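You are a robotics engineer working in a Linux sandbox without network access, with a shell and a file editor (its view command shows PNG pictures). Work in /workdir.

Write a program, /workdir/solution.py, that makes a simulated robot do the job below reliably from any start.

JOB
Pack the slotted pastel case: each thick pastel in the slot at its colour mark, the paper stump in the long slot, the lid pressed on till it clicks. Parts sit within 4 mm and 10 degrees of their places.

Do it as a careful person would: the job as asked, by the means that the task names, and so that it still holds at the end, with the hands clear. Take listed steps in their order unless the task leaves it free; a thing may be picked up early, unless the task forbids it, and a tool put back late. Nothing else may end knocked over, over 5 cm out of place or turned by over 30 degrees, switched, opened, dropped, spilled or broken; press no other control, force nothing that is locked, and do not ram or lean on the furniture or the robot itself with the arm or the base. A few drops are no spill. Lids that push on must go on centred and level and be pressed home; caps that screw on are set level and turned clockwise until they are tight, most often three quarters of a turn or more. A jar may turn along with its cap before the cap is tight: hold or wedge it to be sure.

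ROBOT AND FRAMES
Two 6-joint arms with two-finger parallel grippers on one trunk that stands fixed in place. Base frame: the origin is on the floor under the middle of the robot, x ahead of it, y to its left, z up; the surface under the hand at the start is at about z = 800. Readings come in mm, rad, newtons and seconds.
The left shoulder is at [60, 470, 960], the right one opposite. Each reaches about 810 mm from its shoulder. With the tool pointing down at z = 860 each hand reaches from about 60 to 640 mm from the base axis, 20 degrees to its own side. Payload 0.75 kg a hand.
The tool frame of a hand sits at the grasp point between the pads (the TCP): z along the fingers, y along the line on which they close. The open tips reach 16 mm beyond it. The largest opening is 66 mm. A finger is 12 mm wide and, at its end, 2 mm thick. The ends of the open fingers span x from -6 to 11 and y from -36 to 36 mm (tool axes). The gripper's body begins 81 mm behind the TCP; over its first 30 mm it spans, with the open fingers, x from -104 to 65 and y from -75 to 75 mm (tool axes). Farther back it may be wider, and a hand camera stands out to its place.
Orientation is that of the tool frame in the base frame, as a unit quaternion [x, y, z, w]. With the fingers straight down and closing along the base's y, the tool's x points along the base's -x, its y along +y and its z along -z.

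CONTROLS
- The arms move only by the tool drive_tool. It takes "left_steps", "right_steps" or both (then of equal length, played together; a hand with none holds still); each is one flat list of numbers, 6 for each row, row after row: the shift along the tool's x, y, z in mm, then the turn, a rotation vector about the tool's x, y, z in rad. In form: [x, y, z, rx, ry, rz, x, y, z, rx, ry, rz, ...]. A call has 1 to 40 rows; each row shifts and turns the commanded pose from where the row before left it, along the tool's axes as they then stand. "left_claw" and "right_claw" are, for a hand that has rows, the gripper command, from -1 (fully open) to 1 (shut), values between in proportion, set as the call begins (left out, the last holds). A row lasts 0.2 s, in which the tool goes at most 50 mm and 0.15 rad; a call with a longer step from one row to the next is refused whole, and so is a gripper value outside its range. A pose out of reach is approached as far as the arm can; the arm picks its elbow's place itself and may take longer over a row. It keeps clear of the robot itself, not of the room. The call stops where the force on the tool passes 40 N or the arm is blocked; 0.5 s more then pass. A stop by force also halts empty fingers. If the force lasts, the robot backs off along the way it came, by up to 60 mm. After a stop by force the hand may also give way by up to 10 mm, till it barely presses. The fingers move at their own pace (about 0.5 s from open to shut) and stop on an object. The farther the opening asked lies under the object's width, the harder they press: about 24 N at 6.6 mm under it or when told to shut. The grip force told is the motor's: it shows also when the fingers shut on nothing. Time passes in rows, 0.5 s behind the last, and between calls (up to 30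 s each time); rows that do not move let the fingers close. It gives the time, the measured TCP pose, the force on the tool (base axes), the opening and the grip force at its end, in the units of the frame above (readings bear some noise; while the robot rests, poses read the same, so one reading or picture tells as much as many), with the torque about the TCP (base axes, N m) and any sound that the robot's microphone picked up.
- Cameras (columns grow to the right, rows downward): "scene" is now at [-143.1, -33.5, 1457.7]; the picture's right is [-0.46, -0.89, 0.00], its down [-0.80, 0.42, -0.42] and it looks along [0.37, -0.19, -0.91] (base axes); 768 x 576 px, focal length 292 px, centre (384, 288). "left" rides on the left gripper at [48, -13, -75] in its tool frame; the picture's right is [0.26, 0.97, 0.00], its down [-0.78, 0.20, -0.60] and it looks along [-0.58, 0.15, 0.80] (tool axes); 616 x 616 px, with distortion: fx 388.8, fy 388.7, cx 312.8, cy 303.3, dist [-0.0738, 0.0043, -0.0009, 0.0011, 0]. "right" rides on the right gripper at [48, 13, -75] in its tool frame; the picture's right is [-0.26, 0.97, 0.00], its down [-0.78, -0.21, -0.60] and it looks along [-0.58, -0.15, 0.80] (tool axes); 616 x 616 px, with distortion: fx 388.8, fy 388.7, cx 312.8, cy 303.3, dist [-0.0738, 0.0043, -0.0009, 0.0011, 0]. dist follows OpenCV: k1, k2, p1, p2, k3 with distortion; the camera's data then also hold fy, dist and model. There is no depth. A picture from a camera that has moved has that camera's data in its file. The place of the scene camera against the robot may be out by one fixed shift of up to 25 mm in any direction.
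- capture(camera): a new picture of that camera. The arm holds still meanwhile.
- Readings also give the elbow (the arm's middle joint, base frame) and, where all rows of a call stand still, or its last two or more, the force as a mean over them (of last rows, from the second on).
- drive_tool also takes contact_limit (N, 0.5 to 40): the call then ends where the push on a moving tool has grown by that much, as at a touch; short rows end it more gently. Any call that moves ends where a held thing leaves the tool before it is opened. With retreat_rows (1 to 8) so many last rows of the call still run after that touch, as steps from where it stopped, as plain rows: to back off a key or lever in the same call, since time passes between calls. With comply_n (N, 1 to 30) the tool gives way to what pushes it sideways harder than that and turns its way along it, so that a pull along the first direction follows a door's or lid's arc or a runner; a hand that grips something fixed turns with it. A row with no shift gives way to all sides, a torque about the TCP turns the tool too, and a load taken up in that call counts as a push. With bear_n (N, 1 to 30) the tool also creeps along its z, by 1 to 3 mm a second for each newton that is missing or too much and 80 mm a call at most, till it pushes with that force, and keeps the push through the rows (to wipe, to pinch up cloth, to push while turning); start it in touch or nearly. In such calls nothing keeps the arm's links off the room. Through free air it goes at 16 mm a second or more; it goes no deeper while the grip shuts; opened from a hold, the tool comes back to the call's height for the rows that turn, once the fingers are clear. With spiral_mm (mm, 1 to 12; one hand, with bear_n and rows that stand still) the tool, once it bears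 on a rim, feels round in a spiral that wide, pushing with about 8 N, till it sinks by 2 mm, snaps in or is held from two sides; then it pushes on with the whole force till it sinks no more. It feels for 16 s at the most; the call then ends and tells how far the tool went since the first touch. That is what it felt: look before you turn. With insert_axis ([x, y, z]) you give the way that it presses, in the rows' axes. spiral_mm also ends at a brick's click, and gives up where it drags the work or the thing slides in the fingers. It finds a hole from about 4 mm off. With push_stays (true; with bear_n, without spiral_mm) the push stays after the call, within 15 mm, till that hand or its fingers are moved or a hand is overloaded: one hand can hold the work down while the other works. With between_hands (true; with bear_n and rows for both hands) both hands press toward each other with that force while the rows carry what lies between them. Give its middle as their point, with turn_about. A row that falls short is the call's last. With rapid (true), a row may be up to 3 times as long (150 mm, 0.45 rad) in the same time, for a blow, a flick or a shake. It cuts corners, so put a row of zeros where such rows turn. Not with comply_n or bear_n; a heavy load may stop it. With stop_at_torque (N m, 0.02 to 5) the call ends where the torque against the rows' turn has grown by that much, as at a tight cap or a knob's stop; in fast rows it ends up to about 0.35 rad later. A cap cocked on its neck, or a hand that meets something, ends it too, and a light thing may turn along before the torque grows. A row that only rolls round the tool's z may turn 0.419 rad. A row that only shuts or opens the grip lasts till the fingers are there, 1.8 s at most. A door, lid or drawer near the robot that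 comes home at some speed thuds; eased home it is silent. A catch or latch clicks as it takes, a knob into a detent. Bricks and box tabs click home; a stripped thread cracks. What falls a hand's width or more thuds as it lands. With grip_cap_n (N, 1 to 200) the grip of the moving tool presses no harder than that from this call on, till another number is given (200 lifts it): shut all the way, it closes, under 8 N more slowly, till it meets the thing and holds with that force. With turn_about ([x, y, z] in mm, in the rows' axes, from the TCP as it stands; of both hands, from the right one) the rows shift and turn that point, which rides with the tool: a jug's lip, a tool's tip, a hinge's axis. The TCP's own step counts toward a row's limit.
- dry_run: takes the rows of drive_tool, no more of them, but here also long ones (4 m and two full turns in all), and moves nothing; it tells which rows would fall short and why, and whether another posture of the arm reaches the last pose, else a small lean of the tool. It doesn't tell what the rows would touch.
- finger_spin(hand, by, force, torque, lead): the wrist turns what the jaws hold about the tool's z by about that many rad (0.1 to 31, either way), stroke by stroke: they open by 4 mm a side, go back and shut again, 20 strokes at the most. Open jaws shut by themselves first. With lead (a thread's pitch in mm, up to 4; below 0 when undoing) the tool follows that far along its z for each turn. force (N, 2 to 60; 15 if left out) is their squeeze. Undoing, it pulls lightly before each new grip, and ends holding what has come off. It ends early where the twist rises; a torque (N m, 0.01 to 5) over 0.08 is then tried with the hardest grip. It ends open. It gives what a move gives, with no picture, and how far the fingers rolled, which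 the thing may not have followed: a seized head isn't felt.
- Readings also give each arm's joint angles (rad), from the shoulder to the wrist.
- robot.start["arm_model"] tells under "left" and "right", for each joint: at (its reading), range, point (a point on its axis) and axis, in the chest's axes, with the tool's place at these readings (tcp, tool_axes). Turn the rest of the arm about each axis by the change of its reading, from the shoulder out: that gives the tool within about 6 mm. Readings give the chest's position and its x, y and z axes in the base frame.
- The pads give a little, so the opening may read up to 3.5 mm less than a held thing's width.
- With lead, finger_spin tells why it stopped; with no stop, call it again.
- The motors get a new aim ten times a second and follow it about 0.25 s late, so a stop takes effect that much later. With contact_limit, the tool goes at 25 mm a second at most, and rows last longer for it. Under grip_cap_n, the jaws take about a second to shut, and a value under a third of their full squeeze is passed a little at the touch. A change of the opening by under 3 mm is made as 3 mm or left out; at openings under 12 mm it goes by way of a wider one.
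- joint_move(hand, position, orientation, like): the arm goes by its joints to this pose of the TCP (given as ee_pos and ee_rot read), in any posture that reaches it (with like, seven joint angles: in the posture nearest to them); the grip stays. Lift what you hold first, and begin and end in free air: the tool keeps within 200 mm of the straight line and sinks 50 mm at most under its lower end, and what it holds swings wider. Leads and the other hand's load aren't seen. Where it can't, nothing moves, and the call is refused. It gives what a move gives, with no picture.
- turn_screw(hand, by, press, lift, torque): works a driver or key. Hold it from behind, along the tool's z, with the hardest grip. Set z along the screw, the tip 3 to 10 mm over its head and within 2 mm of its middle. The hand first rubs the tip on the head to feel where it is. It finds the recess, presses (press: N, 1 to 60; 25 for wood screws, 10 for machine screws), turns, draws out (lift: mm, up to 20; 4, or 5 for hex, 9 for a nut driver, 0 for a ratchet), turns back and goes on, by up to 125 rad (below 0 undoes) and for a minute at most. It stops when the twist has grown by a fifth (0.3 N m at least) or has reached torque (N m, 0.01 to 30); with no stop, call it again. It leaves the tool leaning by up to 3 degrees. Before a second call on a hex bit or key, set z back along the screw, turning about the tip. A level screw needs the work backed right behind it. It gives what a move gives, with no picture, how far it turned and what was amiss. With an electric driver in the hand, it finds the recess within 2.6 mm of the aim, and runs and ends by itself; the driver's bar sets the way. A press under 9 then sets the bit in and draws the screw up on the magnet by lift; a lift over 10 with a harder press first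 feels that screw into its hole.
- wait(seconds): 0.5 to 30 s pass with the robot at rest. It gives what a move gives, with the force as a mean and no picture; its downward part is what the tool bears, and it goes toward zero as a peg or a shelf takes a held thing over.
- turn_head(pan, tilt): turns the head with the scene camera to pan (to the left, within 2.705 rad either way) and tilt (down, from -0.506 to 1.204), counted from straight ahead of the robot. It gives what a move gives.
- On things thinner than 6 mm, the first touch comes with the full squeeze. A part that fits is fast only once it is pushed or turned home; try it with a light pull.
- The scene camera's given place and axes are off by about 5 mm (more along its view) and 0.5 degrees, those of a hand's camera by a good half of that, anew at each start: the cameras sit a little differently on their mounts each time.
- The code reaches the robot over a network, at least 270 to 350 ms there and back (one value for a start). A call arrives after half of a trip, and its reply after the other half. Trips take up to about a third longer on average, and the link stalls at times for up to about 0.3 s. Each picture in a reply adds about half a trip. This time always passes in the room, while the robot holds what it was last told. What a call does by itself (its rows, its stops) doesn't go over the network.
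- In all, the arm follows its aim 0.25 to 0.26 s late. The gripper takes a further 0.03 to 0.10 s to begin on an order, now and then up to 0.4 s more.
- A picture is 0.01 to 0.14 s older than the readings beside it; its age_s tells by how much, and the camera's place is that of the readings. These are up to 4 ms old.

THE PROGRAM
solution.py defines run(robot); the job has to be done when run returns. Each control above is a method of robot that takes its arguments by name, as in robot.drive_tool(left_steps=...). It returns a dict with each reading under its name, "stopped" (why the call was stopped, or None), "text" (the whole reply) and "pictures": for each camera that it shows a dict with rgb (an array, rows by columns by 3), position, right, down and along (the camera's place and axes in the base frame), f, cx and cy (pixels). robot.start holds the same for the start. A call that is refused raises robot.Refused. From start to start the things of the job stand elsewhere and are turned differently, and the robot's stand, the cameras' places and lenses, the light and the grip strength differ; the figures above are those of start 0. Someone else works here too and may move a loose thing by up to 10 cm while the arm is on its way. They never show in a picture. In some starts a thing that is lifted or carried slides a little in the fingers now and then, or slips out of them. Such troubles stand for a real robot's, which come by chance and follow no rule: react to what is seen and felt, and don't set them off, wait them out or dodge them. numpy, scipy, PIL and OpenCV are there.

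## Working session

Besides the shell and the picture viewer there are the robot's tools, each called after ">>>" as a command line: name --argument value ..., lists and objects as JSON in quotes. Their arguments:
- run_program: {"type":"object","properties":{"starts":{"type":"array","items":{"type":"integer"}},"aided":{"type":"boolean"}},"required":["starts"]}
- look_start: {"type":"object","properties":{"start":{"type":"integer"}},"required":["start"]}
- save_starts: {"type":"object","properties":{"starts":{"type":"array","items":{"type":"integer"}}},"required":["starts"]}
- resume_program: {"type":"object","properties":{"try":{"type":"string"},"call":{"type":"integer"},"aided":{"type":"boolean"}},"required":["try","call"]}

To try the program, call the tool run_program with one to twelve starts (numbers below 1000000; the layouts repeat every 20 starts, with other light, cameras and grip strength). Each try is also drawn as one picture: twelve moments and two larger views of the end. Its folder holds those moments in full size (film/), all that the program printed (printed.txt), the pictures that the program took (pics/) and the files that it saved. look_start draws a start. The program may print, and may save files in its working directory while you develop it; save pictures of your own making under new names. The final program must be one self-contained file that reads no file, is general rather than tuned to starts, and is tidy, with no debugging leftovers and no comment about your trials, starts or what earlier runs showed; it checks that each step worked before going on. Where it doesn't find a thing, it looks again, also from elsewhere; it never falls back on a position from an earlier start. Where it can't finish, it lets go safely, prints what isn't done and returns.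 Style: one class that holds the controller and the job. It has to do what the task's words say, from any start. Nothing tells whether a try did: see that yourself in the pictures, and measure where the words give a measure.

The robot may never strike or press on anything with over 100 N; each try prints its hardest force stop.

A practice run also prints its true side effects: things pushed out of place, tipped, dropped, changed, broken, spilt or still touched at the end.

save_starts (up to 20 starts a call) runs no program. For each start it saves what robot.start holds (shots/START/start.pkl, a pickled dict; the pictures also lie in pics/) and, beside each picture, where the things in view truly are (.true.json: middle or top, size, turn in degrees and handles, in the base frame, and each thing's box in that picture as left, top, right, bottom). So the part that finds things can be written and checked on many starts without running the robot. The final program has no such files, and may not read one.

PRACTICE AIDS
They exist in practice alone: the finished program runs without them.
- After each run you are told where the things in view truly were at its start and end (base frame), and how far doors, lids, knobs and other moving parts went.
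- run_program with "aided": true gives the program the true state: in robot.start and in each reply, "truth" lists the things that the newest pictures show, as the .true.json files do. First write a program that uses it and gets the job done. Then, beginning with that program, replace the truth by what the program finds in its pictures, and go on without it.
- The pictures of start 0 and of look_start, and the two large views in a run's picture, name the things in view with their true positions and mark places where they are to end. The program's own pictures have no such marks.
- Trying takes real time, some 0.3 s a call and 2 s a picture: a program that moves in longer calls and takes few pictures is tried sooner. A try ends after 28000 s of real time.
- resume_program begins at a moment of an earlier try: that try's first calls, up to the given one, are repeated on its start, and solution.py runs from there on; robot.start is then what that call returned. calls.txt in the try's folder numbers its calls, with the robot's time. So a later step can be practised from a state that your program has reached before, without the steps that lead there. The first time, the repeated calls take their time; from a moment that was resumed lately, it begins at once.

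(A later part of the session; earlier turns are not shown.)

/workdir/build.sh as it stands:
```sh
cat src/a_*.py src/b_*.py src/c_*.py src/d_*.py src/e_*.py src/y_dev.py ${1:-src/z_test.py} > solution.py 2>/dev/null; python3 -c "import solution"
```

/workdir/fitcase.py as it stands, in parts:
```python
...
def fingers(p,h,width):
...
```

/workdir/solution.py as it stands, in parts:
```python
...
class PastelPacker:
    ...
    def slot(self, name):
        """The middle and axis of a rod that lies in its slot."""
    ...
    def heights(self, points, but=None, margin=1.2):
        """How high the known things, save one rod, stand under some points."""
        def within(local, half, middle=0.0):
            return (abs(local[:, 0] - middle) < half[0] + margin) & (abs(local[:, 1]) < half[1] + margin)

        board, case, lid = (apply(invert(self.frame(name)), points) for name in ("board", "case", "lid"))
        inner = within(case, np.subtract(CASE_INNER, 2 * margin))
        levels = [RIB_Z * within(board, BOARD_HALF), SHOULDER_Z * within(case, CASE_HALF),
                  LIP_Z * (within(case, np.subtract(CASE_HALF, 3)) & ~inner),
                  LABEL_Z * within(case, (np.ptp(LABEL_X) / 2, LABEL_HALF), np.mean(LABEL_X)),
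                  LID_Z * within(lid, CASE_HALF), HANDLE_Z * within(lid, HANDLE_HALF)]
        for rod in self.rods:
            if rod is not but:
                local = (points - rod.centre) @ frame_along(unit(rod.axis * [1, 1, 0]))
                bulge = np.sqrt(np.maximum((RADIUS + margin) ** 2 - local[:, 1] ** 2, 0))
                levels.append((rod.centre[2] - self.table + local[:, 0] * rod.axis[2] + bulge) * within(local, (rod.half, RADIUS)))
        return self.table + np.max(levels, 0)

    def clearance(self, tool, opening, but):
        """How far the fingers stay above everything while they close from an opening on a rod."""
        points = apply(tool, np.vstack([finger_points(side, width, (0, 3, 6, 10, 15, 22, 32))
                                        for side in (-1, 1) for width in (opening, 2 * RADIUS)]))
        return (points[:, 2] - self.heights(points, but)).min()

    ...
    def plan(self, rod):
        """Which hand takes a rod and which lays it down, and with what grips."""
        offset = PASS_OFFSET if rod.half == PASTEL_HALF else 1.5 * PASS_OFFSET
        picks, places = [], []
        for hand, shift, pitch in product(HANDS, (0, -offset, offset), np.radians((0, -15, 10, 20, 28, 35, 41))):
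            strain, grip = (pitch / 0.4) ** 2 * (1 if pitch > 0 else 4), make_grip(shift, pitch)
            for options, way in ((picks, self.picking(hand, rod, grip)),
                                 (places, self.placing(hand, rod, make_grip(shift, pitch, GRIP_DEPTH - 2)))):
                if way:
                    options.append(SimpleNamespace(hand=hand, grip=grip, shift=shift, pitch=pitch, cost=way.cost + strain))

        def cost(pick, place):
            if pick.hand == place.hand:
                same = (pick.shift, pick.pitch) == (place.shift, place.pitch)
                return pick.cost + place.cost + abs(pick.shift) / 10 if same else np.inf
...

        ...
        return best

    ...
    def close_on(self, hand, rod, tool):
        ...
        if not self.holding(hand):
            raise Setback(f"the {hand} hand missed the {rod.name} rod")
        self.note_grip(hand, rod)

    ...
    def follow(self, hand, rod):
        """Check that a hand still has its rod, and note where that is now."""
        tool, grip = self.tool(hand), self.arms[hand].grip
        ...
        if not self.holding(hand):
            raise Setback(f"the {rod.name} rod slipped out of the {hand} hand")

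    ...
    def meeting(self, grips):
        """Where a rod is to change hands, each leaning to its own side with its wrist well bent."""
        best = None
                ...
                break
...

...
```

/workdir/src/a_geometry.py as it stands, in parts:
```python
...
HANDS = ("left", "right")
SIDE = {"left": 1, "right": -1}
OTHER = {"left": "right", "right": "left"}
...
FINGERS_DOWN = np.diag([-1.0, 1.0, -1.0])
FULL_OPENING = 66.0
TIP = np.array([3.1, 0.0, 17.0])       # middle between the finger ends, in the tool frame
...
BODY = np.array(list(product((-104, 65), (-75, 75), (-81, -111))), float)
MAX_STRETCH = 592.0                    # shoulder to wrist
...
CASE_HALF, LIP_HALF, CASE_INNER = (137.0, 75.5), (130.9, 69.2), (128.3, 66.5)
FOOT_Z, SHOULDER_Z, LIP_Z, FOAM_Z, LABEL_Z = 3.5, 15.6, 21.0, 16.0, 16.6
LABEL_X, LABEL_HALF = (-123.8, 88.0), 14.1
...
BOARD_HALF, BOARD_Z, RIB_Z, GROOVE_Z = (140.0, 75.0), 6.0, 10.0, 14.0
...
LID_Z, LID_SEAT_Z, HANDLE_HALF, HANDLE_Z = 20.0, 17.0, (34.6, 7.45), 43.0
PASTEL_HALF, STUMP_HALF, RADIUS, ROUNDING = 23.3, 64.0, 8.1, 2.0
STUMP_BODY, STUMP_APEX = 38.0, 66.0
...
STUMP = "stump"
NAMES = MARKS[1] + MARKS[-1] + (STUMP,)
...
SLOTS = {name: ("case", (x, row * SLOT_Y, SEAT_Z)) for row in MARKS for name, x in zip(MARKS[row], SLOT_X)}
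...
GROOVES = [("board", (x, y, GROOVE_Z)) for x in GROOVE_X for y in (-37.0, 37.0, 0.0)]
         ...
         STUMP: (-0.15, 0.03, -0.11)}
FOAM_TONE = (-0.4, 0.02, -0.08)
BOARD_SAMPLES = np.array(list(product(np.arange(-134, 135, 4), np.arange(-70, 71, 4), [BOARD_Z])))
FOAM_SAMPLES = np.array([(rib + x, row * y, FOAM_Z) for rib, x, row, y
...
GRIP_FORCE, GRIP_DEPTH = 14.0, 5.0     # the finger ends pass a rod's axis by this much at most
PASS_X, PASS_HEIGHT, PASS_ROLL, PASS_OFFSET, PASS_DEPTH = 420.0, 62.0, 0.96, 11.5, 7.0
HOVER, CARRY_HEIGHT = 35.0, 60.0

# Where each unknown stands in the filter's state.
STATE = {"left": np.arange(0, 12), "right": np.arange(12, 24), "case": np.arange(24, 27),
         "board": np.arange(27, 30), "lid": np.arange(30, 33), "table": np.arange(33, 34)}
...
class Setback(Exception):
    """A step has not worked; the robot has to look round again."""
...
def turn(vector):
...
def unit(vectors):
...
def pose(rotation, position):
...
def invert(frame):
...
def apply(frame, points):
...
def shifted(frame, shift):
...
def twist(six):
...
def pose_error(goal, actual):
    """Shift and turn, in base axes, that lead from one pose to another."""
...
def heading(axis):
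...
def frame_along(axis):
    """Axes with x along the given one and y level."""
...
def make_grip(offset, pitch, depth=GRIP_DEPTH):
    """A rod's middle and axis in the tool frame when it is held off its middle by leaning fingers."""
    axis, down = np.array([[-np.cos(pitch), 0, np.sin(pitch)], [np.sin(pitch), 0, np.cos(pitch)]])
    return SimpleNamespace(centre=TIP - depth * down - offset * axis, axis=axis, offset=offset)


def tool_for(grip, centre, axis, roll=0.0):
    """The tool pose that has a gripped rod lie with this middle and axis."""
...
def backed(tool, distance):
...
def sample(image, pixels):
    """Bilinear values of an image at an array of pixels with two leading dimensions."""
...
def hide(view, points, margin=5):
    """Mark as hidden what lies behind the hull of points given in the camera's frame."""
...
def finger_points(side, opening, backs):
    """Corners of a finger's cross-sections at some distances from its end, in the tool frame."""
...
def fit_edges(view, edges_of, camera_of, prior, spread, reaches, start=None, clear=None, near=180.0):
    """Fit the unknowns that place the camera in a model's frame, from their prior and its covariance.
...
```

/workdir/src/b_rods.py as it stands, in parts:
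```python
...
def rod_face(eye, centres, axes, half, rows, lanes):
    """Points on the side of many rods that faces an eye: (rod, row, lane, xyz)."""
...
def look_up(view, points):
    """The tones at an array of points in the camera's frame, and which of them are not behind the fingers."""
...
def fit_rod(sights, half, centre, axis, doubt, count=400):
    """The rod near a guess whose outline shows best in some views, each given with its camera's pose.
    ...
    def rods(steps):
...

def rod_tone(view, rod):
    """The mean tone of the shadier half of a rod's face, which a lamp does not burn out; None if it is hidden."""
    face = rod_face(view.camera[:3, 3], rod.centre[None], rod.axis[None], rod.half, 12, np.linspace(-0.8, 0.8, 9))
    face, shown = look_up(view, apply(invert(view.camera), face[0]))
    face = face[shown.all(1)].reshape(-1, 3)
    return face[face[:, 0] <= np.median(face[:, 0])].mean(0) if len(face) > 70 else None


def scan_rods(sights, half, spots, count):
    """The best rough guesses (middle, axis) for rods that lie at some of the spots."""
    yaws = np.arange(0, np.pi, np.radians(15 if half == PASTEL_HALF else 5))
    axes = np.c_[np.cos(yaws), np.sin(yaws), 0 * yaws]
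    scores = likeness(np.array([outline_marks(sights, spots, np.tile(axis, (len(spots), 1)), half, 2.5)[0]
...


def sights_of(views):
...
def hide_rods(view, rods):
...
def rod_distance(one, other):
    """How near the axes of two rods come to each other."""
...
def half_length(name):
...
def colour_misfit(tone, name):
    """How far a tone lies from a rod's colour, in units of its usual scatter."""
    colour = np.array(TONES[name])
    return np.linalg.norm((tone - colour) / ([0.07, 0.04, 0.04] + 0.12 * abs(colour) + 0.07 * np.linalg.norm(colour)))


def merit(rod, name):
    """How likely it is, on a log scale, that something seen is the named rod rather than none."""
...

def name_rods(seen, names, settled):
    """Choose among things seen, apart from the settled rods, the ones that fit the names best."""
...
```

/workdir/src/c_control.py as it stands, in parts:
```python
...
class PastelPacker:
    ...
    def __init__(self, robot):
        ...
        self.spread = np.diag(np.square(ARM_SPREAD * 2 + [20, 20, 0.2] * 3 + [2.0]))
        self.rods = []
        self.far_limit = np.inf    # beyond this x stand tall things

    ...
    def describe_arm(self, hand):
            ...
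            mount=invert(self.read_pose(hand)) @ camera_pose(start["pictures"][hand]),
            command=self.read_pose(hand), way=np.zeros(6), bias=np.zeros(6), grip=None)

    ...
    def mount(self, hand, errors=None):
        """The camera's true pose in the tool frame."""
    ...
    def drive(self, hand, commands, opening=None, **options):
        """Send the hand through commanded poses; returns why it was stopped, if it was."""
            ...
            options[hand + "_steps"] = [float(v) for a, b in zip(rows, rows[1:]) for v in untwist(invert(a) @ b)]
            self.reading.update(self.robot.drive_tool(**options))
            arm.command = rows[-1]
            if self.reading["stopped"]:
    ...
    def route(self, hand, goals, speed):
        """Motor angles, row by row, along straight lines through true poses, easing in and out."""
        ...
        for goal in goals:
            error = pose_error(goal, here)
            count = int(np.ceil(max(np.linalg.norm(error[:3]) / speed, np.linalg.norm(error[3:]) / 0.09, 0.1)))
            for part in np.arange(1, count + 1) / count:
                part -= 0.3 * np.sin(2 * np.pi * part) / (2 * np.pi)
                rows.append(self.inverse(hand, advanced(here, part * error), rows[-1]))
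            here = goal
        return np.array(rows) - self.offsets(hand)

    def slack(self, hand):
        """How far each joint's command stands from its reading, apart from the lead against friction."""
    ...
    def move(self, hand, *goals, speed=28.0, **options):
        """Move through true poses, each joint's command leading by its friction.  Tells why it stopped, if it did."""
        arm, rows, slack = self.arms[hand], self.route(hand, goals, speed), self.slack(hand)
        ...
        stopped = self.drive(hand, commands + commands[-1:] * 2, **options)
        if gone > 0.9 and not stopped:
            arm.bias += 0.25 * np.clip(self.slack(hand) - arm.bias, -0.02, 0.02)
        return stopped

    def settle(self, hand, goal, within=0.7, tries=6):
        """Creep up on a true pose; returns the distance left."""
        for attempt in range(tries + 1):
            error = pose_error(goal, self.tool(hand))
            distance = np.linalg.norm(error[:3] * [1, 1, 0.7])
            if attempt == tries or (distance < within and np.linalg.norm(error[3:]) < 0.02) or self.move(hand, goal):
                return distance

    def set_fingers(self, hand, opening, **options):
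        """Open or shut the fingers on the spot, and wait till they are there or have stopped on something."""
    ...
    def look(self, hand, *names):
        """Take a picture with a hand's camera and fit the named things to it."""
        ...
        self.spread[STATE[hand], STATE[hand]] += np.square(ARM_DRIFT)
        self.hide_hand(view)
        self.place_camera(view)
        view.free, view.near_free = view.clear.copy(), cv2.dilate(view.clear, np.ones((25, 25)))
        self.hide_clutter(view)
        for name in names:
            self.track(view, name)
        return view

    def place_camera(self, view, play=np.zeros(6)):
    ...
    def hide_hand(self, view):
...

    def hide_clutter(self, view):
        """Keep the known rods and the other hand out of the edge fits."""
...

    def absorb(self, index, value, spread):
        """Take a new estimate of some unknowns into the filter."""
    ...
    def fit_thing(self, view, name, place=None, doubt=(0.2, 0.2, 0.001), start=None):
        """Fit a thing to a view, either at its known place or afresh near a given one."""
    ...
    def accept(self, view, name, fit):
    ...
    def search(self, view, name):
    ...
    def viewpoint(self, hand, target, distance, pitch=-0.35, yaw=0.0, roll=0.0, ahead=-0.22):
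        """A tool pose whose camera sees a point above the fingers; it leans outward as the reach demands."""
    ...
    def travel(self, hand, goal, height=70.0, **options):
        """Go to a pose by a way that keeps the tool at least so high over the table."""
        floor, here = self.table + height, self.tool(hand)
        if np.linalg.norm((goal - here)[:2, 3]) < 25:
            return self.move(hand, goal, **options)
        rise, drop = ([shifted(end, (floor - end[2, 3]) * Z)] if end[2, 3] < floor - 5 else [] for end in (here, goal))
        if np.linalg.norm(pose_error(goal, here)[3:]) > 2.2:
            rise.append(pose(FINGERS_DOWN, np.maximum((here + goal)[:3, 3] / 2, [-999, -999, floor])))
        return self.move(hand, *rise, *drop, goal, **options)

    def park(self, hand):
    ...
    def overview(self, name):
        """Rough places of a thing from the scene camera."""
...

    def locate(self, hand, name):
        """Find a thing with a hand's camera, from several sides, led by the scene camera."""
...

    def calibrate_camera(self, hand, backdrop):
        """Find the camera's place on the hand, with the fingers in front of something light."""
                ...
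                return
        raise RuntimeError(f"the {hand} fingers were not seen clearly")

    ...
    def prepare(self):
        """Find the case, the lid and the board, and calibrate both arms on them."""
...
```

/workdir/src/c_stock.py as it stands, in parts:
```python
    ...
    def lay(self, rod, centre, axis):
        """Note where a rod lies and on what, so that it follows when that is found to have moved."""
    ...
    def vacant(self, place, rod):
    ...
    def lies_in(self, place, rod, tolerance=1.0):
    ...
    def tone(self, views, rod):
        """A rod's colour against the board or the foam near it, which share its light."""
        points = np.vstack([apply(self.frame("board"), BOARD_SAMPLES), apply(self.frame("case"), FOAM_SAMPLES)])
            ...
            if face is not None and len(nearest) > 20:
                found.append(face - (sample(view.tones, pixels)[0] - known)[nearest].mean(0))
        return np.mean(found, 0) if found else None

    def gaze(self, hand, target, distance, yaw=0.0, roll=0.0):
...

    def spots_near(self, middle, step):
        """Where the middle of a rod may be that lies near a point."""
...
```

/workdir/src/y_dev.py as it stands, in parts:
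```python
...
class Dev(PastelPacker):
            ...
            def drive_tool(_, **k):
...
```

```bash
cd /workdir && python3 - <<'E'
a=open('src/a_geometry.py').read()
a=a.replace("FOAM_TONE = (-0.4, 0.02, -0.08)","FOAM_TONE = (-0.45, 0.03, -0.07)")
a=a.replace("HOVER, CARRY_HEIGHT = 35.0, 60.0","HOVER, CARRY_HEIGHT = 35.0, 60.0\nPICK_CLEARANCE, DROP_CLEARANCE = 0.6, 2.2   # under the finger ends\nLID_HAND, LID_GRIP_Z, LID_LIFT = \"right\", 32.0, 22.0")
a=a.replace('''    return SimpleNamespace(centre=TIP - depth * down - offset * axis, axis=axis, offset=offset)''','''    return SimpleNamespace(centre=TIP - depth * down - offset * axis, axis=axis)''')
open('src/a_geometry.py','w').write(a)

b=open('src/b_rods.py').read()
old=b[b.index("def rod_tone"):b.index("def scan_rods")]
b=b.replace(old,'''def rod_tone(view, rod):
    """The mean tone of the shadier half of a rod's face, which no lamp burns out, and the other half's lightness."""
    face = rod_face(view.camera[:3, 3], rod.centre[None], rod.axis[None], rod.half, 12, np.linspace(-0.8, 0.8, 9))
    face, shown = look_up(view, apply(invert(view.camera), face[0]))
    face = face[shown.all(1)].reshape(-1, 3)
    if len(face) < 50:
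        return None
    shady, bright = np.array_split(face[np.argsort(face[:, 0])], 2)
    return np.r_[shady.mean(0), bright[:, 0].mean()]


''')
b=b.replace("(tone - colour) /","(tone[:3] - colour) /")
b=b.replace('''def merit(rod, name):''','''def like_foam(tone):
    return np.linalg.norm(tone[1:3] - FOAM_TONE[1:]) < 0.3 and abs(tone[3] - FOAM_TONE[0]) < 0.29


def merit(rod, name):''')
open('src/b_rods.py','w').write(b)

c=open('src/c_control.py').read()
old=c[c.index('    def hide_clutter'):c.index('    def absorb')]
c=c.replace(old,'''    def hide_other_hand(self, view):
        other = OTHER[view.hand]
        for side in (-1, 1):
            points = apply(invert(view.camera) @ self.tool(other), finger_points(side, self.opening(other), (0, 70)))
            if points[:, 2].min() > 20:
                hide(view, points, 3)

''')
c=c.replace('''        self.hide_hand(view)
        self.place_camera(view)
        view.free, view.near_free = view.clear.copy(), cv2.dilate(view.clear, np.ones((25, 25)))
        self.hide_clutter(view)
''','''        self.place_camera(view)
        self.hide_hand(view)
        self.hide_other_hand(view)
        view.free, view.near_free = view.clear.copy(), cv2.dilate(view.clear, np.ones((25, 25)))
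        hide_rods(view, self.rods)
''')
c=c.replace('''        """Move through true poses, each joint's command leading by its friction.  Tells why it stopped, if it did."""''','''        """Move through true poses, each joint's command leading by its friction."""''')
c=c.replace('''        if gone > 0.9 and not stopped:
            arm.bias += 0.25 * np.clip(self.slack(hand) - arm.bias, -0.02, 0.02)
        return stopped
''','''        if stopped:
            raise Setback(f"the {hand} arm was stopped: {stopped}")
        if gone > 0.9:
            arm.bias += 0.25 * np.clip(self.slack(hand) - arm.bias, -0.02, 0.02)
''')
c=c.replace('''        for attempt in range(tries + 1):
            error = pose_error(goal, self.tool(hand))
            distance = np.linalg.norm(error[:3] * [1, 1, 0.7])
            if attempt == tries or (distance < within and np.linalg.norm(error[3:]) < 0.02) or self.move(hand, goal):
                return distance
''','''        for attempt in range(tries + 1):
            error = pose_error(goal, self.tool(hand))
            distance = np.linalg.norm(error[:3] * [1, 1, 0.7])
            if attempt == tries or (distance < within and np.linalg.norm(error[3:]) < 0.02):
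                return distance
            self.move(hand, goal)
''')
c=c.replace('''        if np.linalg.norm((goal - here)[:2, 3]) < 25:
            return self.move(hand, goal, **options)
        rise, drop = ([shifted(end, (floor - end[2, 3]) * Z)] if end[2, 3] < floor - 5 else [] for end in (here, goal))
        if np.linalg.norm(pose_error(goal, here)[3:]) > 2.2:
            rise.append(pose(FINGERS_DOWN, np.maximum((here + goal)[:3, 3] / 2, [-999, -999, floor])))
        return self.move(hand, *rise, *drop, goal, **options)
''','''        error = pose_error(goal, here)
        near = np.linalg.norm(error[:2]) < 25 and np.linalg.norm(error[3:]) < 0.5
        rise, drop = ([] if near or end[2, 3] > floor - 5 else [shifted(end, (floor - end[2, 3]) * Z)] for end in (here, goal))
        if np.linalg.norm(error[3:]) > 2.2:
            rise.append(pose(FINGERS_DOWN, np.maximum((here + goal)[:3, 3] / 2, [-999, -999, floor])))
        self.move(hand, *rise, *drop, goal, **options)
''')
old=c[c.index('    def locate'):c.index('    def calibrate_camera')]
c=c.replace(old,'''    def hover_over(self, hand, name, distance=290, pitch=-0.3, yaw=0.0):
        """Go to where the camera sees all of a thing; empty fingers open out of the way."""
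        goal = self.viewpoint(hand, self.frame(name)[:3, 3], distance, pitch, yaw)
        self.travel(hand, goal, opening=None if self.arms[hand].grip else FULL_OPENING)

    def locate(self, hand, name):
        """Find a thing with a hand's camera, from several sides, led by the scene camera."""
        for _, *place in self.overview(name):
            self.state[STATE[name]] = place
            for side in ((290, -0.3, 0.0), (330, -0.1, 0.3), (270, -0.4, -0.3)):
                self.hover_over(hand, name, *side)
                view = self.look(hand)
                fit = self.search(view, name)
                if fit and fit.sides >= 3:
                    return self.accept(view, name, fit)
        raise Setback(f"the {name} was not found")

    def confirm(self, hand, name):
        """Make sure where a thing is, by a look at the whole of it."""
        self.park(OTHER[hand])
        self.hover_over(hand, name, 260, -0.2)
        fit = self.look(hand, name).fits.get(name)
        if not (fit and fit.corner):
            self.locate(hand, name)

''')
c=c.replace('''raise RuntimeError(f"the {hand} fingers were not seen clearly")''','''raise Setback(f"the {hand} fingers were not seen clearly")''')
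c=c.replace('''        self.rods = []
''','''        self.rods = []             # the pastels and the stump, as far as they have been found
        self.phantoms = []         # where the fingers have shut on nothing
        self.lid_closed = False
''')
c=c.replace("bias=np.zeros(6), grip=None)","bias=np.zeros(6), grip=None, load=None)")
open('src/c_control.py','w').write(c)

s=open('src/c_stock.py').read()
s=s.replace('''found.append(face - (sample(view.tones, pixels)[0] - known)[nearest].mean(0))
        return np.mean(found, 0) if found else None
''','''found.append(face - (sample(view.tones, pixels)[0] - known)[nearest].mean(0)[[0, 1, 2, 0]])
        if not found or (self.over("case", rod.centre, CASE_HALF) and like_foam(np.mean(found, 0))):
            return None
        return np.mean(found, 0)
''')
s=s.replace('''"""A rod's colour against the board or the foam near it, which share its light."""''','''"""A rod's colour against the board or the foam near it, which share its light; None if no rod shows."""''')
old=s[s.index('    def spots_near'):]
s=s.replace(old,'''    def spots_near(self, middle, step, with_case):
        """Where the middle of a rod may be that lies near a point."""
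        spots = np.array(list(product(np.arange(-165, 166, step), np.arange(-215, 216, step), [0.0]))) + middle * [1, 1, 0]
        on_case = self.over("case", spots, CASE_HALF, margin=3)
        levels = [GROOVE_Z * self.over("board", spots, BOARD_HALF), (FOAM_Z + 6) * on_case,
                  (LID_Z + RADIUS) * self.over("lid", spots, CASE_HALF)]
        return (spots + np.outer(self.table + np.maximum(np.max(levels, 0), RADIUS), Z))[with_case | ~on_case]

    def fit_lying(self, views, half, centre, axis, count=400):
        """The rod that lies near a guess; on the case it may be at any height and slant."""
        height = 4.0 if self.over("case", centre, CASE_HALF) else 1.5 if len(views) > 1 else 0.7
        return fit_rod(sights_of(views), half, centre, axis, (3, 2, height, 2.4 / half, 0.7 * height / half), count)

    def pick_out(self, views, middle, with_case, names):
        """Everything in some views that looks like one of the named rods."""
        seen = []
        for half, step, count in ((PASTEL_HALF, 3, 50), (STUMP_HALF, 4, 8)):
            if half in map(half_length, names):
                guesses = scan_rods(sights_of(views), half, self.spots_near(middle, step, with_case), count)
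                seen += [self.fit_lying(views, half, *guess, 150) for guess in guesses]
        for view in views:
            hide_rods(view, [rod for rod in seen if rod.likeness > SURE])
        for rod in seen:
            rod.tone = self.tone(views, rod)
        return [rod for rod in seen if all(rod_distance(rod, phantom) > 6 for phantom in self.phantoms)]

    def survey(self, hand, middle, yaw):
        """Views of the table round a point."""
        self.park(OTHER[hand])
        stations = ((-75, -100), (25, -100), (110, -100), (110, 80), (25, 80), (-75, 80))
        return [self.gaze(hand, middle + [x, y * SIDE[hand], 10], 250, yaw) for x, y in stations]

    def examine(self, rod):
        """Take a closer look at something that may be a rod."""
        hand = "left" if rod.centre[1] > -40 else "right"
        self.park(OTHER[hand])
        views = [self.gaze(hand, rod.centre, 160, yaw, roll) for yaw, roll in ((-0.3, 0.4), (0.0, 0.0), (0.3, -0.4))]
        vars(rod).update(vars(self.fit_lying(views, rod.half, rod.centre, rod.axis)), examined=True)
        rod.tone = self.tone(views, rod)

    def in_slot(self, views, name, tolerance=1.0):
        """The named rod, if the views show it lying in its slot."""
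        berth = self.berth(SLOTS[name], half_length(name))
        rod = fit_rod(sights_of(views), berth.half, berth.centre, berth.axis, (2.5, 1.5, 2, 1 / berth.half, 2 / berth.half))
        rod.name, rod.tone = name, self.tone(views, rod)
        return rod if merit(rod, name) > 0 and self.lies_in(SLOTS[name], rod, tolerance) else None

    def packed(self):
        return [rod for rod in self.rods if self.lies_in(SLOTS[rod.name], rod)]

    def inspect(self, yaw=0.0):
        """Keep as known only the rods that are seen to lie in their slots; returns the views of the case."""
        names = [rod.name for rod in self.packed()]
        self.confirm("right", "case")
        middle = self.frame("case")[:3, 3]
        views = [self.gaze("right", middle + [x, y, 10], 200, yaw) for x, y in ((-20, -70), (50, -70), (50, 70), (-20, 70))]
        self.rods = [rod for rod in (self.in_slot(views, name) for name in names) if rod]
        for rod in self.rods:
            self.lay(rod, rod.centre, rod.axis)
        return views

    def take_stock(self, yaw):
        """Find all the rods anew: those in the case, then the rest, searching ever more widely."""
        if self.packed():
            self.inspect(yaw)
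        settled, seen = self.packed(), []
        names = [name for name in NAMES if name not in [rod.name for rod in settled]]
        for hand, name, aside in (("left", "board", 0), ("right", "case", 0), ("left", "board", 150), ("right", "lid", 0)):
            if not names:
                return
            self.confirm(hand, name)
            middle = self.frame(name)[:3, 3] + aside * Y
            seen += self.pick_out(self.survey(hand, middle, yaw), middle, name == "case", names)
            for _ in range(8):
                chosen = name_rods(seen, names, settled)
                doubtful = [rod for rod in chosen if not rod.examined and not convincing(rod)]
                if not doubtful:
                    break
                self.examine(doubtful[0])
            self.rods = settled + chosen
            for rod in chosen:
                self.lay(rod, rod.centre, rod.axis)
            if len(chosen) == len(names) and all(map(convincing, chosen)):
                return
''')
open('src/c_stock.py','w').write(s)
a=open('src/a_geometry.py').read()
a=a.replace("BOARD_SAMPLES =","SURE = 0.42                            # an outline so like a rod's needs no second look\nBOARD_SAMPLES =",1)
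open('src/a_geometry.py','w').write(a)
b=open('src/b_rods.py').read()
b=b.replace('''def name_rods(''','''def convincing(rod):
    return rod.likeness > (0.27 if rod.examined and rod.name == "black" else SURE) and colour_misfit(rod.tone, rod.name) < 3.5


def name_rods(''')
open('src/b_rods.py','w').write(b)
E
cat > src/d_rods.py <<'E'

    # ------------------------------------------------------------ planning grips

    def heights(self, points, but=None, margin=1.2):
        """How high the known things, save one rod, stand under some points."""
        def over(name, half, middle=0.0):
            return self.over(name, points, half, middle, margin)

        levels = [RIB_Z * over("board", BOARD_HALF), FOAM_Z * over("case", CASE_HALF),
                  LIP_Z * (over("case", LIP_HALF) & ~self.over("case", points, CASE_INNER, margin=-margin)),
                  LABEL_Z * over("case", (np.ptp(LABEL_X) / 2, LABEL_HALF), np.mean(LABEL_X)),
                  LID_Z * over("lid", CASE_HALF), HANDLE_Z * over("lid", HANDLE_HALF)]
        for rod in self.rods:
            if rod is not but:
                along, across, _ = ((points - rod.centre) @ frame_along(unit(rod.axis * [1, 1, 0]))).T
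                bulge = np.sqrt(np.maximum((RADIUS + margin) ** 2 - across ** 2, 0))
                top = rod.centre[2] - self.table + along * rod.axis[2] + bulge
                levels.append(top * (abs(along) < rod.half + margin) * (bulge > 0))
        return self.table + np.max(levels, 0)

    def clearance(self, tool, opening, but):
        """How far the fingers stay above everything while they close from an opening on a rod."""
        points = apply(tool, np.vstack([finger_points(side, width, (0, 3, 6, 10, 15, 22, 32))
                                        for side in (-1, 1) for width in (opening, 2 * RADIUS)]))
        return (points[:, 2] - self.heights(points, but)).min()

    def stance(self, hand, rod, grip, spot, openings, clearance, most_lift):
        """The best way to have a gripped rod at a spot: the tool's pose, raised clear of what lies about."""
        best = None
        for sign, roll in product((1, -1), (0, -0.13, 0.13, -0.26, 0.26, -0.39, 0.39)):
            tool = tool_for(grip, spot.centre, sign * spot.axis, roll)
            yaw, body = heading(sign * spot.axis), apply(tool, BODY)
            stretch = max(self.stretch(hand, tool), self.stretch(hand, shifted(tool, 30 * Z)))
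            if abs(yaw) > 1.9 or stretch > MAX_STRETCH or body[:, 2].min() < self.table + 40:
                continue
            strain = ((roll / 0.2) ** 2 + (yaw / 1.6) ** 4 + (max(stretch - 560, 0) / 25) ** 2
                      + (max(body[:, 0].max() - self.far_limit, 0) / 10) ** 2)
            for opening in openings:
                if best and strain + (openings[0] - opening) / 3 > best.cost:
                    break
                lift = max(0.0, clearance - self.clearance(tool, opening, rod))
                cost = strain + (openings[0] - opening) / 3 + lift / 2 + 8 * max(lift - most_lift, 0)
                if best is None or cost < best.cost:
                    best = SimpleNamespace(cost=cost, tool=shifted(tool, lift * Z), opening=opening, lift=lift)
        return best

    def picking(self, hand, rod, grip):
        return self.stance(hand, rod, grip, rod, (30, 26, 22), PICK_CLEARANCE, GRIP_DEPTH - 1.5)

    def placing(self, hand, rod, grip, place):
        spot = self.berth(place)
        spot.centre = spot.centre + Z
        return self.stance(hand, rod, grip, spot, (24,), DROP_CLEARANCE, 9.0)

    def plan(self, rod, place):
        """Which hand takes a rod and which lays it down, and with what grips."""
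        offset = PASS_OFFSET if rod.half == PASTEL_HALF else 1.5 * PASS_OFFSET
        picks, drops = [], []
        for hand, shift, pitch in product(HANDS, (0, -offset, offset), np.radians((0, -15, 10, 20, 28, 35, 41))):
            strain, grip = (pitch / 0.4) ** 2 * (1 if pitch > 0 else 4), make_grip(shift, pitch)
            for options, way in ((picks, self.picking(hand, rod, grip)),
                                 (drops, self.placing(hand, rod, make_grip(shift, pitch, GRIP_DEPTH - 2), place))):
                if way:
                    options.append(SimpleNamespace(hand=hand, grip=grip, shift=shift, pitch=pitch, cost=way.cost + strain))

        def cost(pick, drop):
            if pick.hand == drop.hand:
                same = (pick.shift, pick.pitch) == (drop.shift, drop.pitch)
                return pick.cost + drop.cost + abs(pick.shift) / 10 if same else np.inf
            apart = pick.shift * drop.shift < 0 and (pick.pitch - drop.pitch) * pick.shift <= 0
            return pick.cost + drop.cost + 2.5 if apart else np.inf

        best = min(product(picks, drops), key=lambda pair: cost(*pair), default=None)
        if best is None or cost(*best) == np.inf:
            raise Setback(f"the {rod.name} rod or its place is out of reach")
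        return best

    def meeting(self, grips):
        """Where a rod is to change hands, each leaning to its own side with its wrist well bent."""
        best = None
        for aside, yaw, dip in sorted(product((0, -1, 1), (0, -1, 1), (0, 1, 2)), key=np.linalg.norm):
            cost = np.linalg.norm((aside, yaw, dip))
            if best and cost > best.cost:
                break
            spot, axis = np.array([PASS_X, 70.0 * aside, 0.0]), turn(0.3 * yaw * Z) @ turn(0.25 * dip * Y) @ X
            tools = {hand: tool_for(grip, spot, axis, -SIDE[hand] * PASS_ROLL) for hand, grip in grips.items()}
            rise = self.table + max(PASS_HEIGHT, *(45 - apply(tool, BODY)[:, 2].min() for tool in tools.values()))
            for hand, tool in tools.items():
                rows = self.route(hand, [shifted(tool, rise * Z)], 200)
                cost += (max(0.65 - rows[:, 4].min(), 0) / 0.1) ** 2 + (max(abs(rows[:, 3]).max() - 1.8, 0) / 0.2) ** 2
            if best is None or cost < best.cost:
                best = SimpleNamespace(cost=cost, spot=spot + rise * Z, axis=axis)
        return best.spot, best.axis

    # ------------------------------------------------------------ seeing a rod close by

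    def aim_at(self, hand, rod):
        """Correct the place of a lying rod by a look from just above it; returns how far it was out."""
        views, before = [self.look(hand, "board", "case")], rod.centre
        spots = rod.centre + np.array(list(product(np.arange(-24, 25, 3), np.arange(-24, 25, 3), [0])))
        guesses = [(rod.centre, rod.axis)] + scan_rods(sights_of(views), rod.half, spots, 3)
        fits = [self.fit_lying(views, rod.half, *guess) for guess in guesses]
        for fit in fits:
            fit.tone = self.tone(views, fit)
            free = all(rod_distance(fit, other) > 12 for other in self.rods if other is not rod)
            fit.merit = merit(fit, rod.name) + 2 * (fit is fits[0]) if free else -99
        best = max(fits, key=lambda fit: fit.merit)
        if best.merit < 1:
            raise Setback(f"the {rod.name} rod is not where it was")
        self.lay(rod, best.centre, best.axis)
        return np.linalg.norm(rod.centre - before)

    def aim_at_held(self, hand, rod, views):
        """Correct the place of a rod that the other hand holds out, by one more look."""
        views.append(self.look(hand, "case"))
        seen = fit_rod(sights_of(views), rod.half, rod.centre, rod.axis, (2.5, 2.0, 2.0, 1.2 / rod.half, 1.2 / rod.half))
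        self.follow(OTHER[hand])
        return seen

    def measure_grip(self, hand, *names):
        """See how the rod sits in the fingers; returns the view."""
        arm, view = self.arms[hand], self.look(hand, *names)
        view.free = view.near_free = np.ones_like(view.free)
        sights, half = [(view, pose(FINGERS_DOWN, 0) @ self.mount(hand))], arm.load.half
        centre, axis = FINGERS_DOWN @ arm.grip.centre, FINGERS_DOWN @ arm.grip.axis
        kept, slid = (fit_rod(sights, half, centre, axis, doubt)
                      for doubt in ((1.5, 0.5, 1.0, 0.01, 0.025), (7.0, 0.7, 2.5, 0.02, 0.15)))
        seen = slid if slid.likeness > kept.likeness + 0.04 else kept
        arm.grip = SimpleNamespace(centre=FINGERS_DOWN @ seen.centre, axis=FINGERS_DOWN @ seen.axis)
        self.follow(hand)
        return view

    # ------------------------------------------------------------ handling the rods

    def holding(self, hand):
        return 12 < self.opening(hand) < 20

    def follow(self, hand):
        """Check that a hand still has its rod, and note where that is now."""
        arm, tool = self.arms[hand], self.tool(hand)
        rod = arm.load
        rod.centre, rod.axis, rod.support = apply(tool, arm.grip.centre), tool[:3, :3] @ arm.grip.axis, None
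        if not self.holding(hand):
            raise Setback(f"the {rod.name} rod slipped out of the {hand} hand")

    def close_on(self, hand, rod, seen, tool):
        """Shut the fingers on a rod, which centres it between them."""
        self.move(hand, tool, speed=10)
        self.settle(hand, tool)
        self.set_fingers(hand, 0, grip_cap_n=GRIP_FORCE)
        if not self.holding(hand):
            raise Setback(f"the {hand} hand missed the {rod.name} rod")
        arm, local = self.arms[hand], invert(self.tool(hand))
        axis = local[:3, :3] @ seen.axis
        arm.load = rod
        arm.grip = SimpleNamespace(centre=apply(local, seen.centre) * [1, 0, 1], axis=unit(axis * [1, 0, 1]) * -np.sign(axis[0]))

    def let_go(self, hand, opening):
        """Open the fingers and draw them back; if something hems them in, they first rise a little."""
        for _ in range(3):
            self.set_fingers(hand, opening)
            if self.opening(hand) > opening - 4:
                break
            self.move(hand, backed(self.tool(hand), 2.5))
        self.arms[hand].grip = self.arms[hand].load = None
        self.move(hand, backed(self.tool(hand), HOVER + 5), speed=12)

    def carry(self, hand, goal):
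        self.travel(hand, goal, height=CARRY_HEIGHT, speed=22)
        self.follow(hand)

    def pick(self, hand, rod, grip):
        def approach():
            way = self.picking(hand, rod, grip)
            if not way:
                raise Setback(f"the {rod.name} rod has got out of reach")
            return way

        self.park(OTHER[hand])
        for attempt in range(4):
            self.travel(hand, backed(approach().tool, HOVER if attempt == 0 else 22), height=CARRY_HEIGHT, opening=46)
            if self.aim_at(hand, rod) < 4 and attempt:
                break
        way = approach()
        self.move(hand, backed(way.tool, 20), opening=way.opening, speed=12)
        if rod.likeness < SURE:
            self.phantoms.append(SimpleNamespace(**vars(rod)))
        self.close_on(hand, rod, rod, way.tool)
        self.phantoms = [phantom for phantom in self.phantoms if rod_distance(phantom, rod) > 6]
        self.move(hand, shifted(way.tool, HOVER * Z), speed=12)
        self.measure_grip(hand)

    def pass_over(self, giver, shift, pitch):
        """Hand a rod to the other hand, low over the table; that takes it on the side of the shift."""
        taker, arm, views = OTHER[giver], self.arms[giver], []
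        rod = arm.load
        spot, axis = self.meeting({giver: arm.grip, taker: make_grip(shift, pitch, PASS_DEPTH)})
        self.carry(giver, tool_for(arm.grip, spot, axis, -SIDE[giver] * PASS_ROLL))
        self.measure_grip(giver, "case")
        shift = (TIP - arm.grip.centre) @ arm.grip.axis + 2 * shift
        if abs(shift) > min(rod.half - 5.5, STUMP_BODY - 5):
            raise Setback(f"the {rod.name} rod has slid too far to be handed over")
        grip, seen = make_grip(shift, pitch, PASS_DEPTH), rod

        def goal():
            return tool_for(grip, seen.centre, seen.axis * np.sign(seen.axis[0]), -SIDE[taker] * PASS_ROLL)

        self.travel(taker, backed(goal(), HOVER + 10), opening=46)
        seen = self.aim_at_held(taker, rod, views)
        self.move(taker, backed(goal(), 20), opening=38, speed=12)
        seen = self.aim_at_held(taker, rod, views)
        self.close_on(taker, rod, seen, goal())
        self.let_go(giver, 30)
        self.park(giver)

    def line_up(self, hand, place, height):
        """Hold the rod over a place until a look shows it to be there; returns the way to lay it down."""
        arm, thing, confirmed = self.arms[hand], place[0], False
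        way = self.placing(hand, arm.load, arm.grip, place)
        for _ in range(5):
            if not way:
                break
            hover = shifted(way.tool, height * Z)
            self.carry(hand, hover)
            if thing not in self.measure_grip(hand, thing).fits and not confirmed:
                self.confirm(hand, thing)
                confirmed, hover = True, self.tool(hand)
            way = self.placing(hand, arm.load, arm.grip, place)
            if way and np.linalg.norm((way.tool - hover)[:2, 3]) < 6:
                return way
        raise Setback(f"the {arm.load.name} rod could not be brought over its place")

    def put(self, hand, place):
        """Lay the rod that a hand holds in a slot or groove."""
        rod = self.arms[hand].load
        self.park(OTHER[hand])
        self.line_up(hand, place, 25)
        way = self.line_up(hand, place, 12)
        self.settle(hand, shifted(way.tool, 12 * Z), within=1.2)
        self.move(hand, way.tool, speed=6)
        self.settle(hand, way.tool)
        self.follow(hand)
        self.let_go(hand, way.opening)
        berth = self.berth(place)
        self.lay(rod, berth.centre, berth.axis)

    def transfer(self, rod, place):
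        """Take a rod to a slot or groove, and check that it lies in its slot."""
        pick, drop = self.plan(rod, place)
        self.pick(pick.hand, rod, pick.grip)
        if drop.hand != pick.hand:
            self.pass_over(pick.hand, drop.shift, drop.pitch)
        self.put(drop.hand, place)
        if place[0] == "case":
            self.set_fingers(drop.hand, FULL_OPENING)
            if not self.in_slot([self.look(drop.hand, "case")], rod.name, 1.3):
                raise Setback(f"the {rod.name} rod does not seem to lie in its slot")
E
cat > src/e_job.py <<'E'

    # ------------------------------------------------------------ the lid

    def handle(self, name, lift=0.0):
        """Where the fingers take the lid's handle, and its axis, with the lid lying free or on the case."""
        frame = self.frame(name)
        height = LID_GRIP_Z + lift + LID_SEAT_Z * (name == "case")
        return apply(frame, height * Z), frame[:3, 0] * np.sign(frame[1, 0])

    def lid_grip(self):
        """The most upright grip on the handle with which the arm reaches both the lid and the case."""
        for pitch in np.radians((0, 10, 20, 28, 35, 42)):
            grip = make_grip(0, pitch, 7)
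            tools = [tool_for(grip, *self.handle(name, lift)) for name in ("lid", "case") for lift in (-5, 40)]
            if max(self.stretch(LID_HAND, tool) for tool in tools) < MAX_STRETCH - 8:
                return grip
        raise Setback("the lid or the case is out of reach")

    def take_lid(self):
        hand = LID_HAND
        self.confirm(hand, "lid")
        grip = self.lid_grip()
        for name, back in (("case", 110), ("lid", 110), ("lid", 35), ("lid", 25)):
            self.travel(hand, backed(tool_for(grip, *self.handle(name)), back), opening=FULL_OPENING)
            if name not in self.look(hand, name).fits and back != 25:
                raise Setback(f"the {name} is not where it was")
        tool = tool_for(grip, *self.handle("lid"))
        self.move(hand, tool, speed=10, opening=34)
        self.settle(hand, tool)
        self.set_fingers(hand, 0, grip_cap_n=200)
        if not self.holding(hand):
            raise Setback("the fingers missed the lid's handle")
        local, (centre, axis) = invert(self.tool(hand)), self.handle("lid")
        axis = unit(local[:3, :3] @ axis * [1, 0, 1])
        self.arms[hand].grip = SimpleNamespace(centre=apply(local, centre) * [1, 0, 1], axis=axis)
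        self.move(hand, shifted(tool, (LID_SEAT_Z + LID_LIFT) * Z), speed=10)
        self.measure_lid()

    def held_lid(self):
        """The lid's frame within the tool's."""
        grip = self.arms[LID_HAND].grip
        axes = FINGERS_DOWN @ frame_along(FINGERS_DOWN @ grip.axis)
        return pose(axes, grip.centre - LID_GRIP_Z * axes[:, 2])

    def measure_lid(self):
        """See how the lid sits in the fingers."""
        hand, before = LID_HAND, self.held_lid()
        if not self.holding(hand):
            raise Setback("the lid slipped out of the fingers")
        rods, self.rods = self.rods, []
        view, self.rods = self.look(hand), rods

        def lid_of(value):
            return before @ pose(np.eye(3), LID_GRIP_Z * Z) @ twist(value) @ pose(np.eye(3), -LID_GRIP_Z * Z)

        for doubt, reaches in (((1, 0.4, 0.7, 0.004, 0.008, 0.004), (8, 5, 3)), ((6, 0.6, 4, 0.01, 0.06, 0.01), (40, 24, 14, 8, 5, 3))):
            fit = fit_edges(view, lid_edges, lambda value: invert(lid_of(value)) @ self.mount(hand),
                            np.zeros(6), np.diag(np.square(doubt)), reaches)
            if fit.count > 0.6 * fit.shown and fit.share > 0.4 and fit.surprise < 20:
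                lid = lid_of(fit.value)
                self.arms[hand].grip = SimpleNamespace(centre=apply(lid, LID_GRIP_Z * Z), axis=lid[:3, 0])
                return
        raise Setback("the lid does not show as it should in the fingers")

    def case_under_lid(self):
        """Whether the free hand's camera finds the case under the lid that is held over it."""
        hand, (centre, axis) = OTHER[LID_HAND], self.handle("case", -30)
        self.travel(hand, self.viewpoint(hand, centre + 70 * axis, 270, -0.1, 0, -0.75, ahead=-0.3), opening=FULL_OPENING)
        view = self.look(hand)
        corners = list(product((-CASE_HALF[0], CASE_HALF[0]), (-CASE_HALF[1], CASE_HALF[1]), (0, LID_Z)))
        hide(view, apply(invert(view.camera) @ self.tool(LID_HAND) @ self.held_lid(), corners))
        fit = self.fit_thing(view, "case")
        return fit.good and fit.corner

    def lid_over(self, name, lift):
        return tool_for(self.arms[LID_HAND].grip, *self.handle(name, lift))

    def press_lid(self):
        """Push the lid down, harder and harder, till it is heard to click."""
        hand, arm = LID_HAND, self.arms[LID_HAND]
        for _ in range(14):
            stopped = self.drive(hand, [shifted(arm.command, -1.5 * min(row, 3) * Z) for row in range(1, 6)])
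            if "snap" in self.heard:
                return True
            if stopped:
                break
        return False

    def close_lid(self):
        hand = LID_HAND
        self.take_lid()
        self.move(hand, self.lid_over("case", LID_LIFT), speed=18)
        self.measure_lid()
        self.settle(hand, self.lid_over("case", LID_LIFT), within=1.5)
        if not self.case_under_lid():
            raise Setback("the case is not under the lid")
        self.move(hand, self.lid_over("case", 9), speed=4)
        self.measure_lid()
        self.settle(hand, self.lid_over("case", 9), within=0.5)
        self.heard = ""
        self.move(hand, self.lid_over("case", -2), speed=3)
        if not self.press_lid():
            raise Setback("the lid did not click")
        self.lid_closed = True
        self.move(hand, self.tool(hand))
        self.let_go(hand, 40)

    # ------------------------------------------------------------ the job

    def free_grooves(self, rod):
        """The grooves of the board that a rod could be laid in, nearest to the case first."""
        grooves = [place for place in GROOVES if (place[1][1] == 0) == (rod.name == STUMP) and self.vacant(place, rod)]
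        return sorted(grooves, key=lambda place: np.linalg.norm(self.berth(place).centre - self.frame("case")[:3, 3]))

    def pack_rods(self):
        """Take each loose rod to its slot, the stump last; one that blocks a slot makes way first."""
        while len(self.packed()) < len(self.rods):
            names = [rod.name for rod in self.packed()]
            loose = sorted((rod for rod in self.rods if rod.name not in names),
                           key=lambda rod: (rod.support != "case", NAMES.index(rod.name)))
            ready = [rod for rod in loose if self.vacant(SLOTS[rod.name], rod)]
            if ready:
                self.transfer(ready[0], SLOTS[ready[0].name])
            else:
                self.transfer(loose[0], self.free_grooves(loose[0])[0])

    def set_down(self, hand):
        """Lay down what a hand holds: the lid where it came from, a rod in a groove or slot within reach."""
        arm = self.arms[hand]
        if arm.load is None:
            self.travel(hand, self.lid_over("lid", 10), height=LID_GRIP_Z + LID_SEAT_Z + LID_LIFT, speed=15)
            self.move(hand, self.lid_over("lid", 0.5), speed=4)
            return self.let_go(hand, 40)
        own = [SLOTS[arm.load.name]] if self.vacant(SLOTS[arm.load.name], arm.load) else []
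        for place in own + self.free_grooves(arm.load):
            if self.placing(hand, arm.load, arm.grip, place):
                return self.put(hand, place)
        self.lower_and_open(hand)

    def lower_and_open(self, hand):
        tool = self.tool(hand)
        below = apply(tool, self.arms[hand].grip.centre)
        height = self.heights(below[None], self.arms[hand].load, 25)[0] + (12 if self.arms[hand].load else LID_GRIP_Z)
        self.move(hand, shifted(tool, (height - below[2]) * Z), speed=8)
        self.let_go(hand, 30)

    def recover(self):
        """After a setback: draw the empty hands back, lay down what is still held, and clear the view."""
        for hand in sorted(HANDS, key=lambda hand: self.arms[hand].grip is not None and self.holding(hand)):
            arm = self.arms[hand]
            try:
                if arm.grip is not None and self.holding(hand):
                    self.move(hand, shifted(self.tool(hand), 15 * Z), speed=8)
                    self.set_down(hand)
                elif self.tool(hand)[2, 3] < self.table + 120:
                    self.let_go(hand, max(26, self.opening(hand)))
                arm.grip = arm.load = None
                self.park(hand)
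            except Setback as trouble:
                print(f"While clearing up, {trouble}.")

    def attempt(self, number):
        if not np.isfinite(self.far_limit):
            self.prepare()
        self.take_stock(yaw=(0.0, 0.35, -0.35)[number % 3])
        if len(self.packed()) < len(self.rods):
            self.pack_rods()
            self.inspect()
        if len(self.packed()) < len(NAMES):
            raise Setback("not all rods are in their slots")
        self.close_lid()

    def do_job(self):
        for number in range(ATTEMPTS):
            try:
                if not self.lid_closed:
                    self.attempt(number)
            except Setback as trouble:
                print(f"Setback: {trouble}.")
                self.recover()
        for hand in HANDS:
            self.park(hand)
        missing = [name for name in NAMES if name not in [rod.name for rod in self.packed()]]
        print("The case is packed and shut." if self.lid_closed else
              f"Not done: the lid is not on; not in their slots: {', '.join(missing) or 'none'}.")
E
python3 - <<'E'
a=open('/workdir/src/a_geometry.py').read()
a=a.replace("LID_HAND, LID_GRIP_Z","ATTEMPTS = 12\nLID_HAND, LID_GRIP_Z",1)
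open('/workdir/src/a_geometry.py','w').write(a)
c=open('/workdir/src/c_control.py').read()
c=c.replace("""            self.reading.update(self.robot.drive_tool(**options))
""","""            reply = self.robot.drive_tool(**options)
            self.reading.update(reply)
            self.heard += str(reply.get("heard", ""))
""").replace("        self.lid_closed = False\n","        self.heard = \"\"\n        self.lid_closed = False\n")
open('/workdir/src/c_control.py','w').write(c)
E
echo > src/z_none.py; ./build.sh src/z_none.py; grep -n "heard" runs/008*/printed.txt | head -3; grep -h '!!' runs/009*/printed.txt | cut -c1-170 | sort | uniq | head -4
```

```text
10:   !! 121.7 None {'heard': 'snap'}
   !! 257.9 stopped in row 3 (right hand): the force on the tool passed its limit at 46 N (the readings are from after the stop); the commanded pose is now the measured o
   !! 260.4 None {'stops so far': '1, the hardest at 46 N'}
   !! 261.7 None {'stops so far': '1, the hardest at 46 N'}
   !! 263.8 None {'stops so far': '1, the hardest at 46 N'}
```

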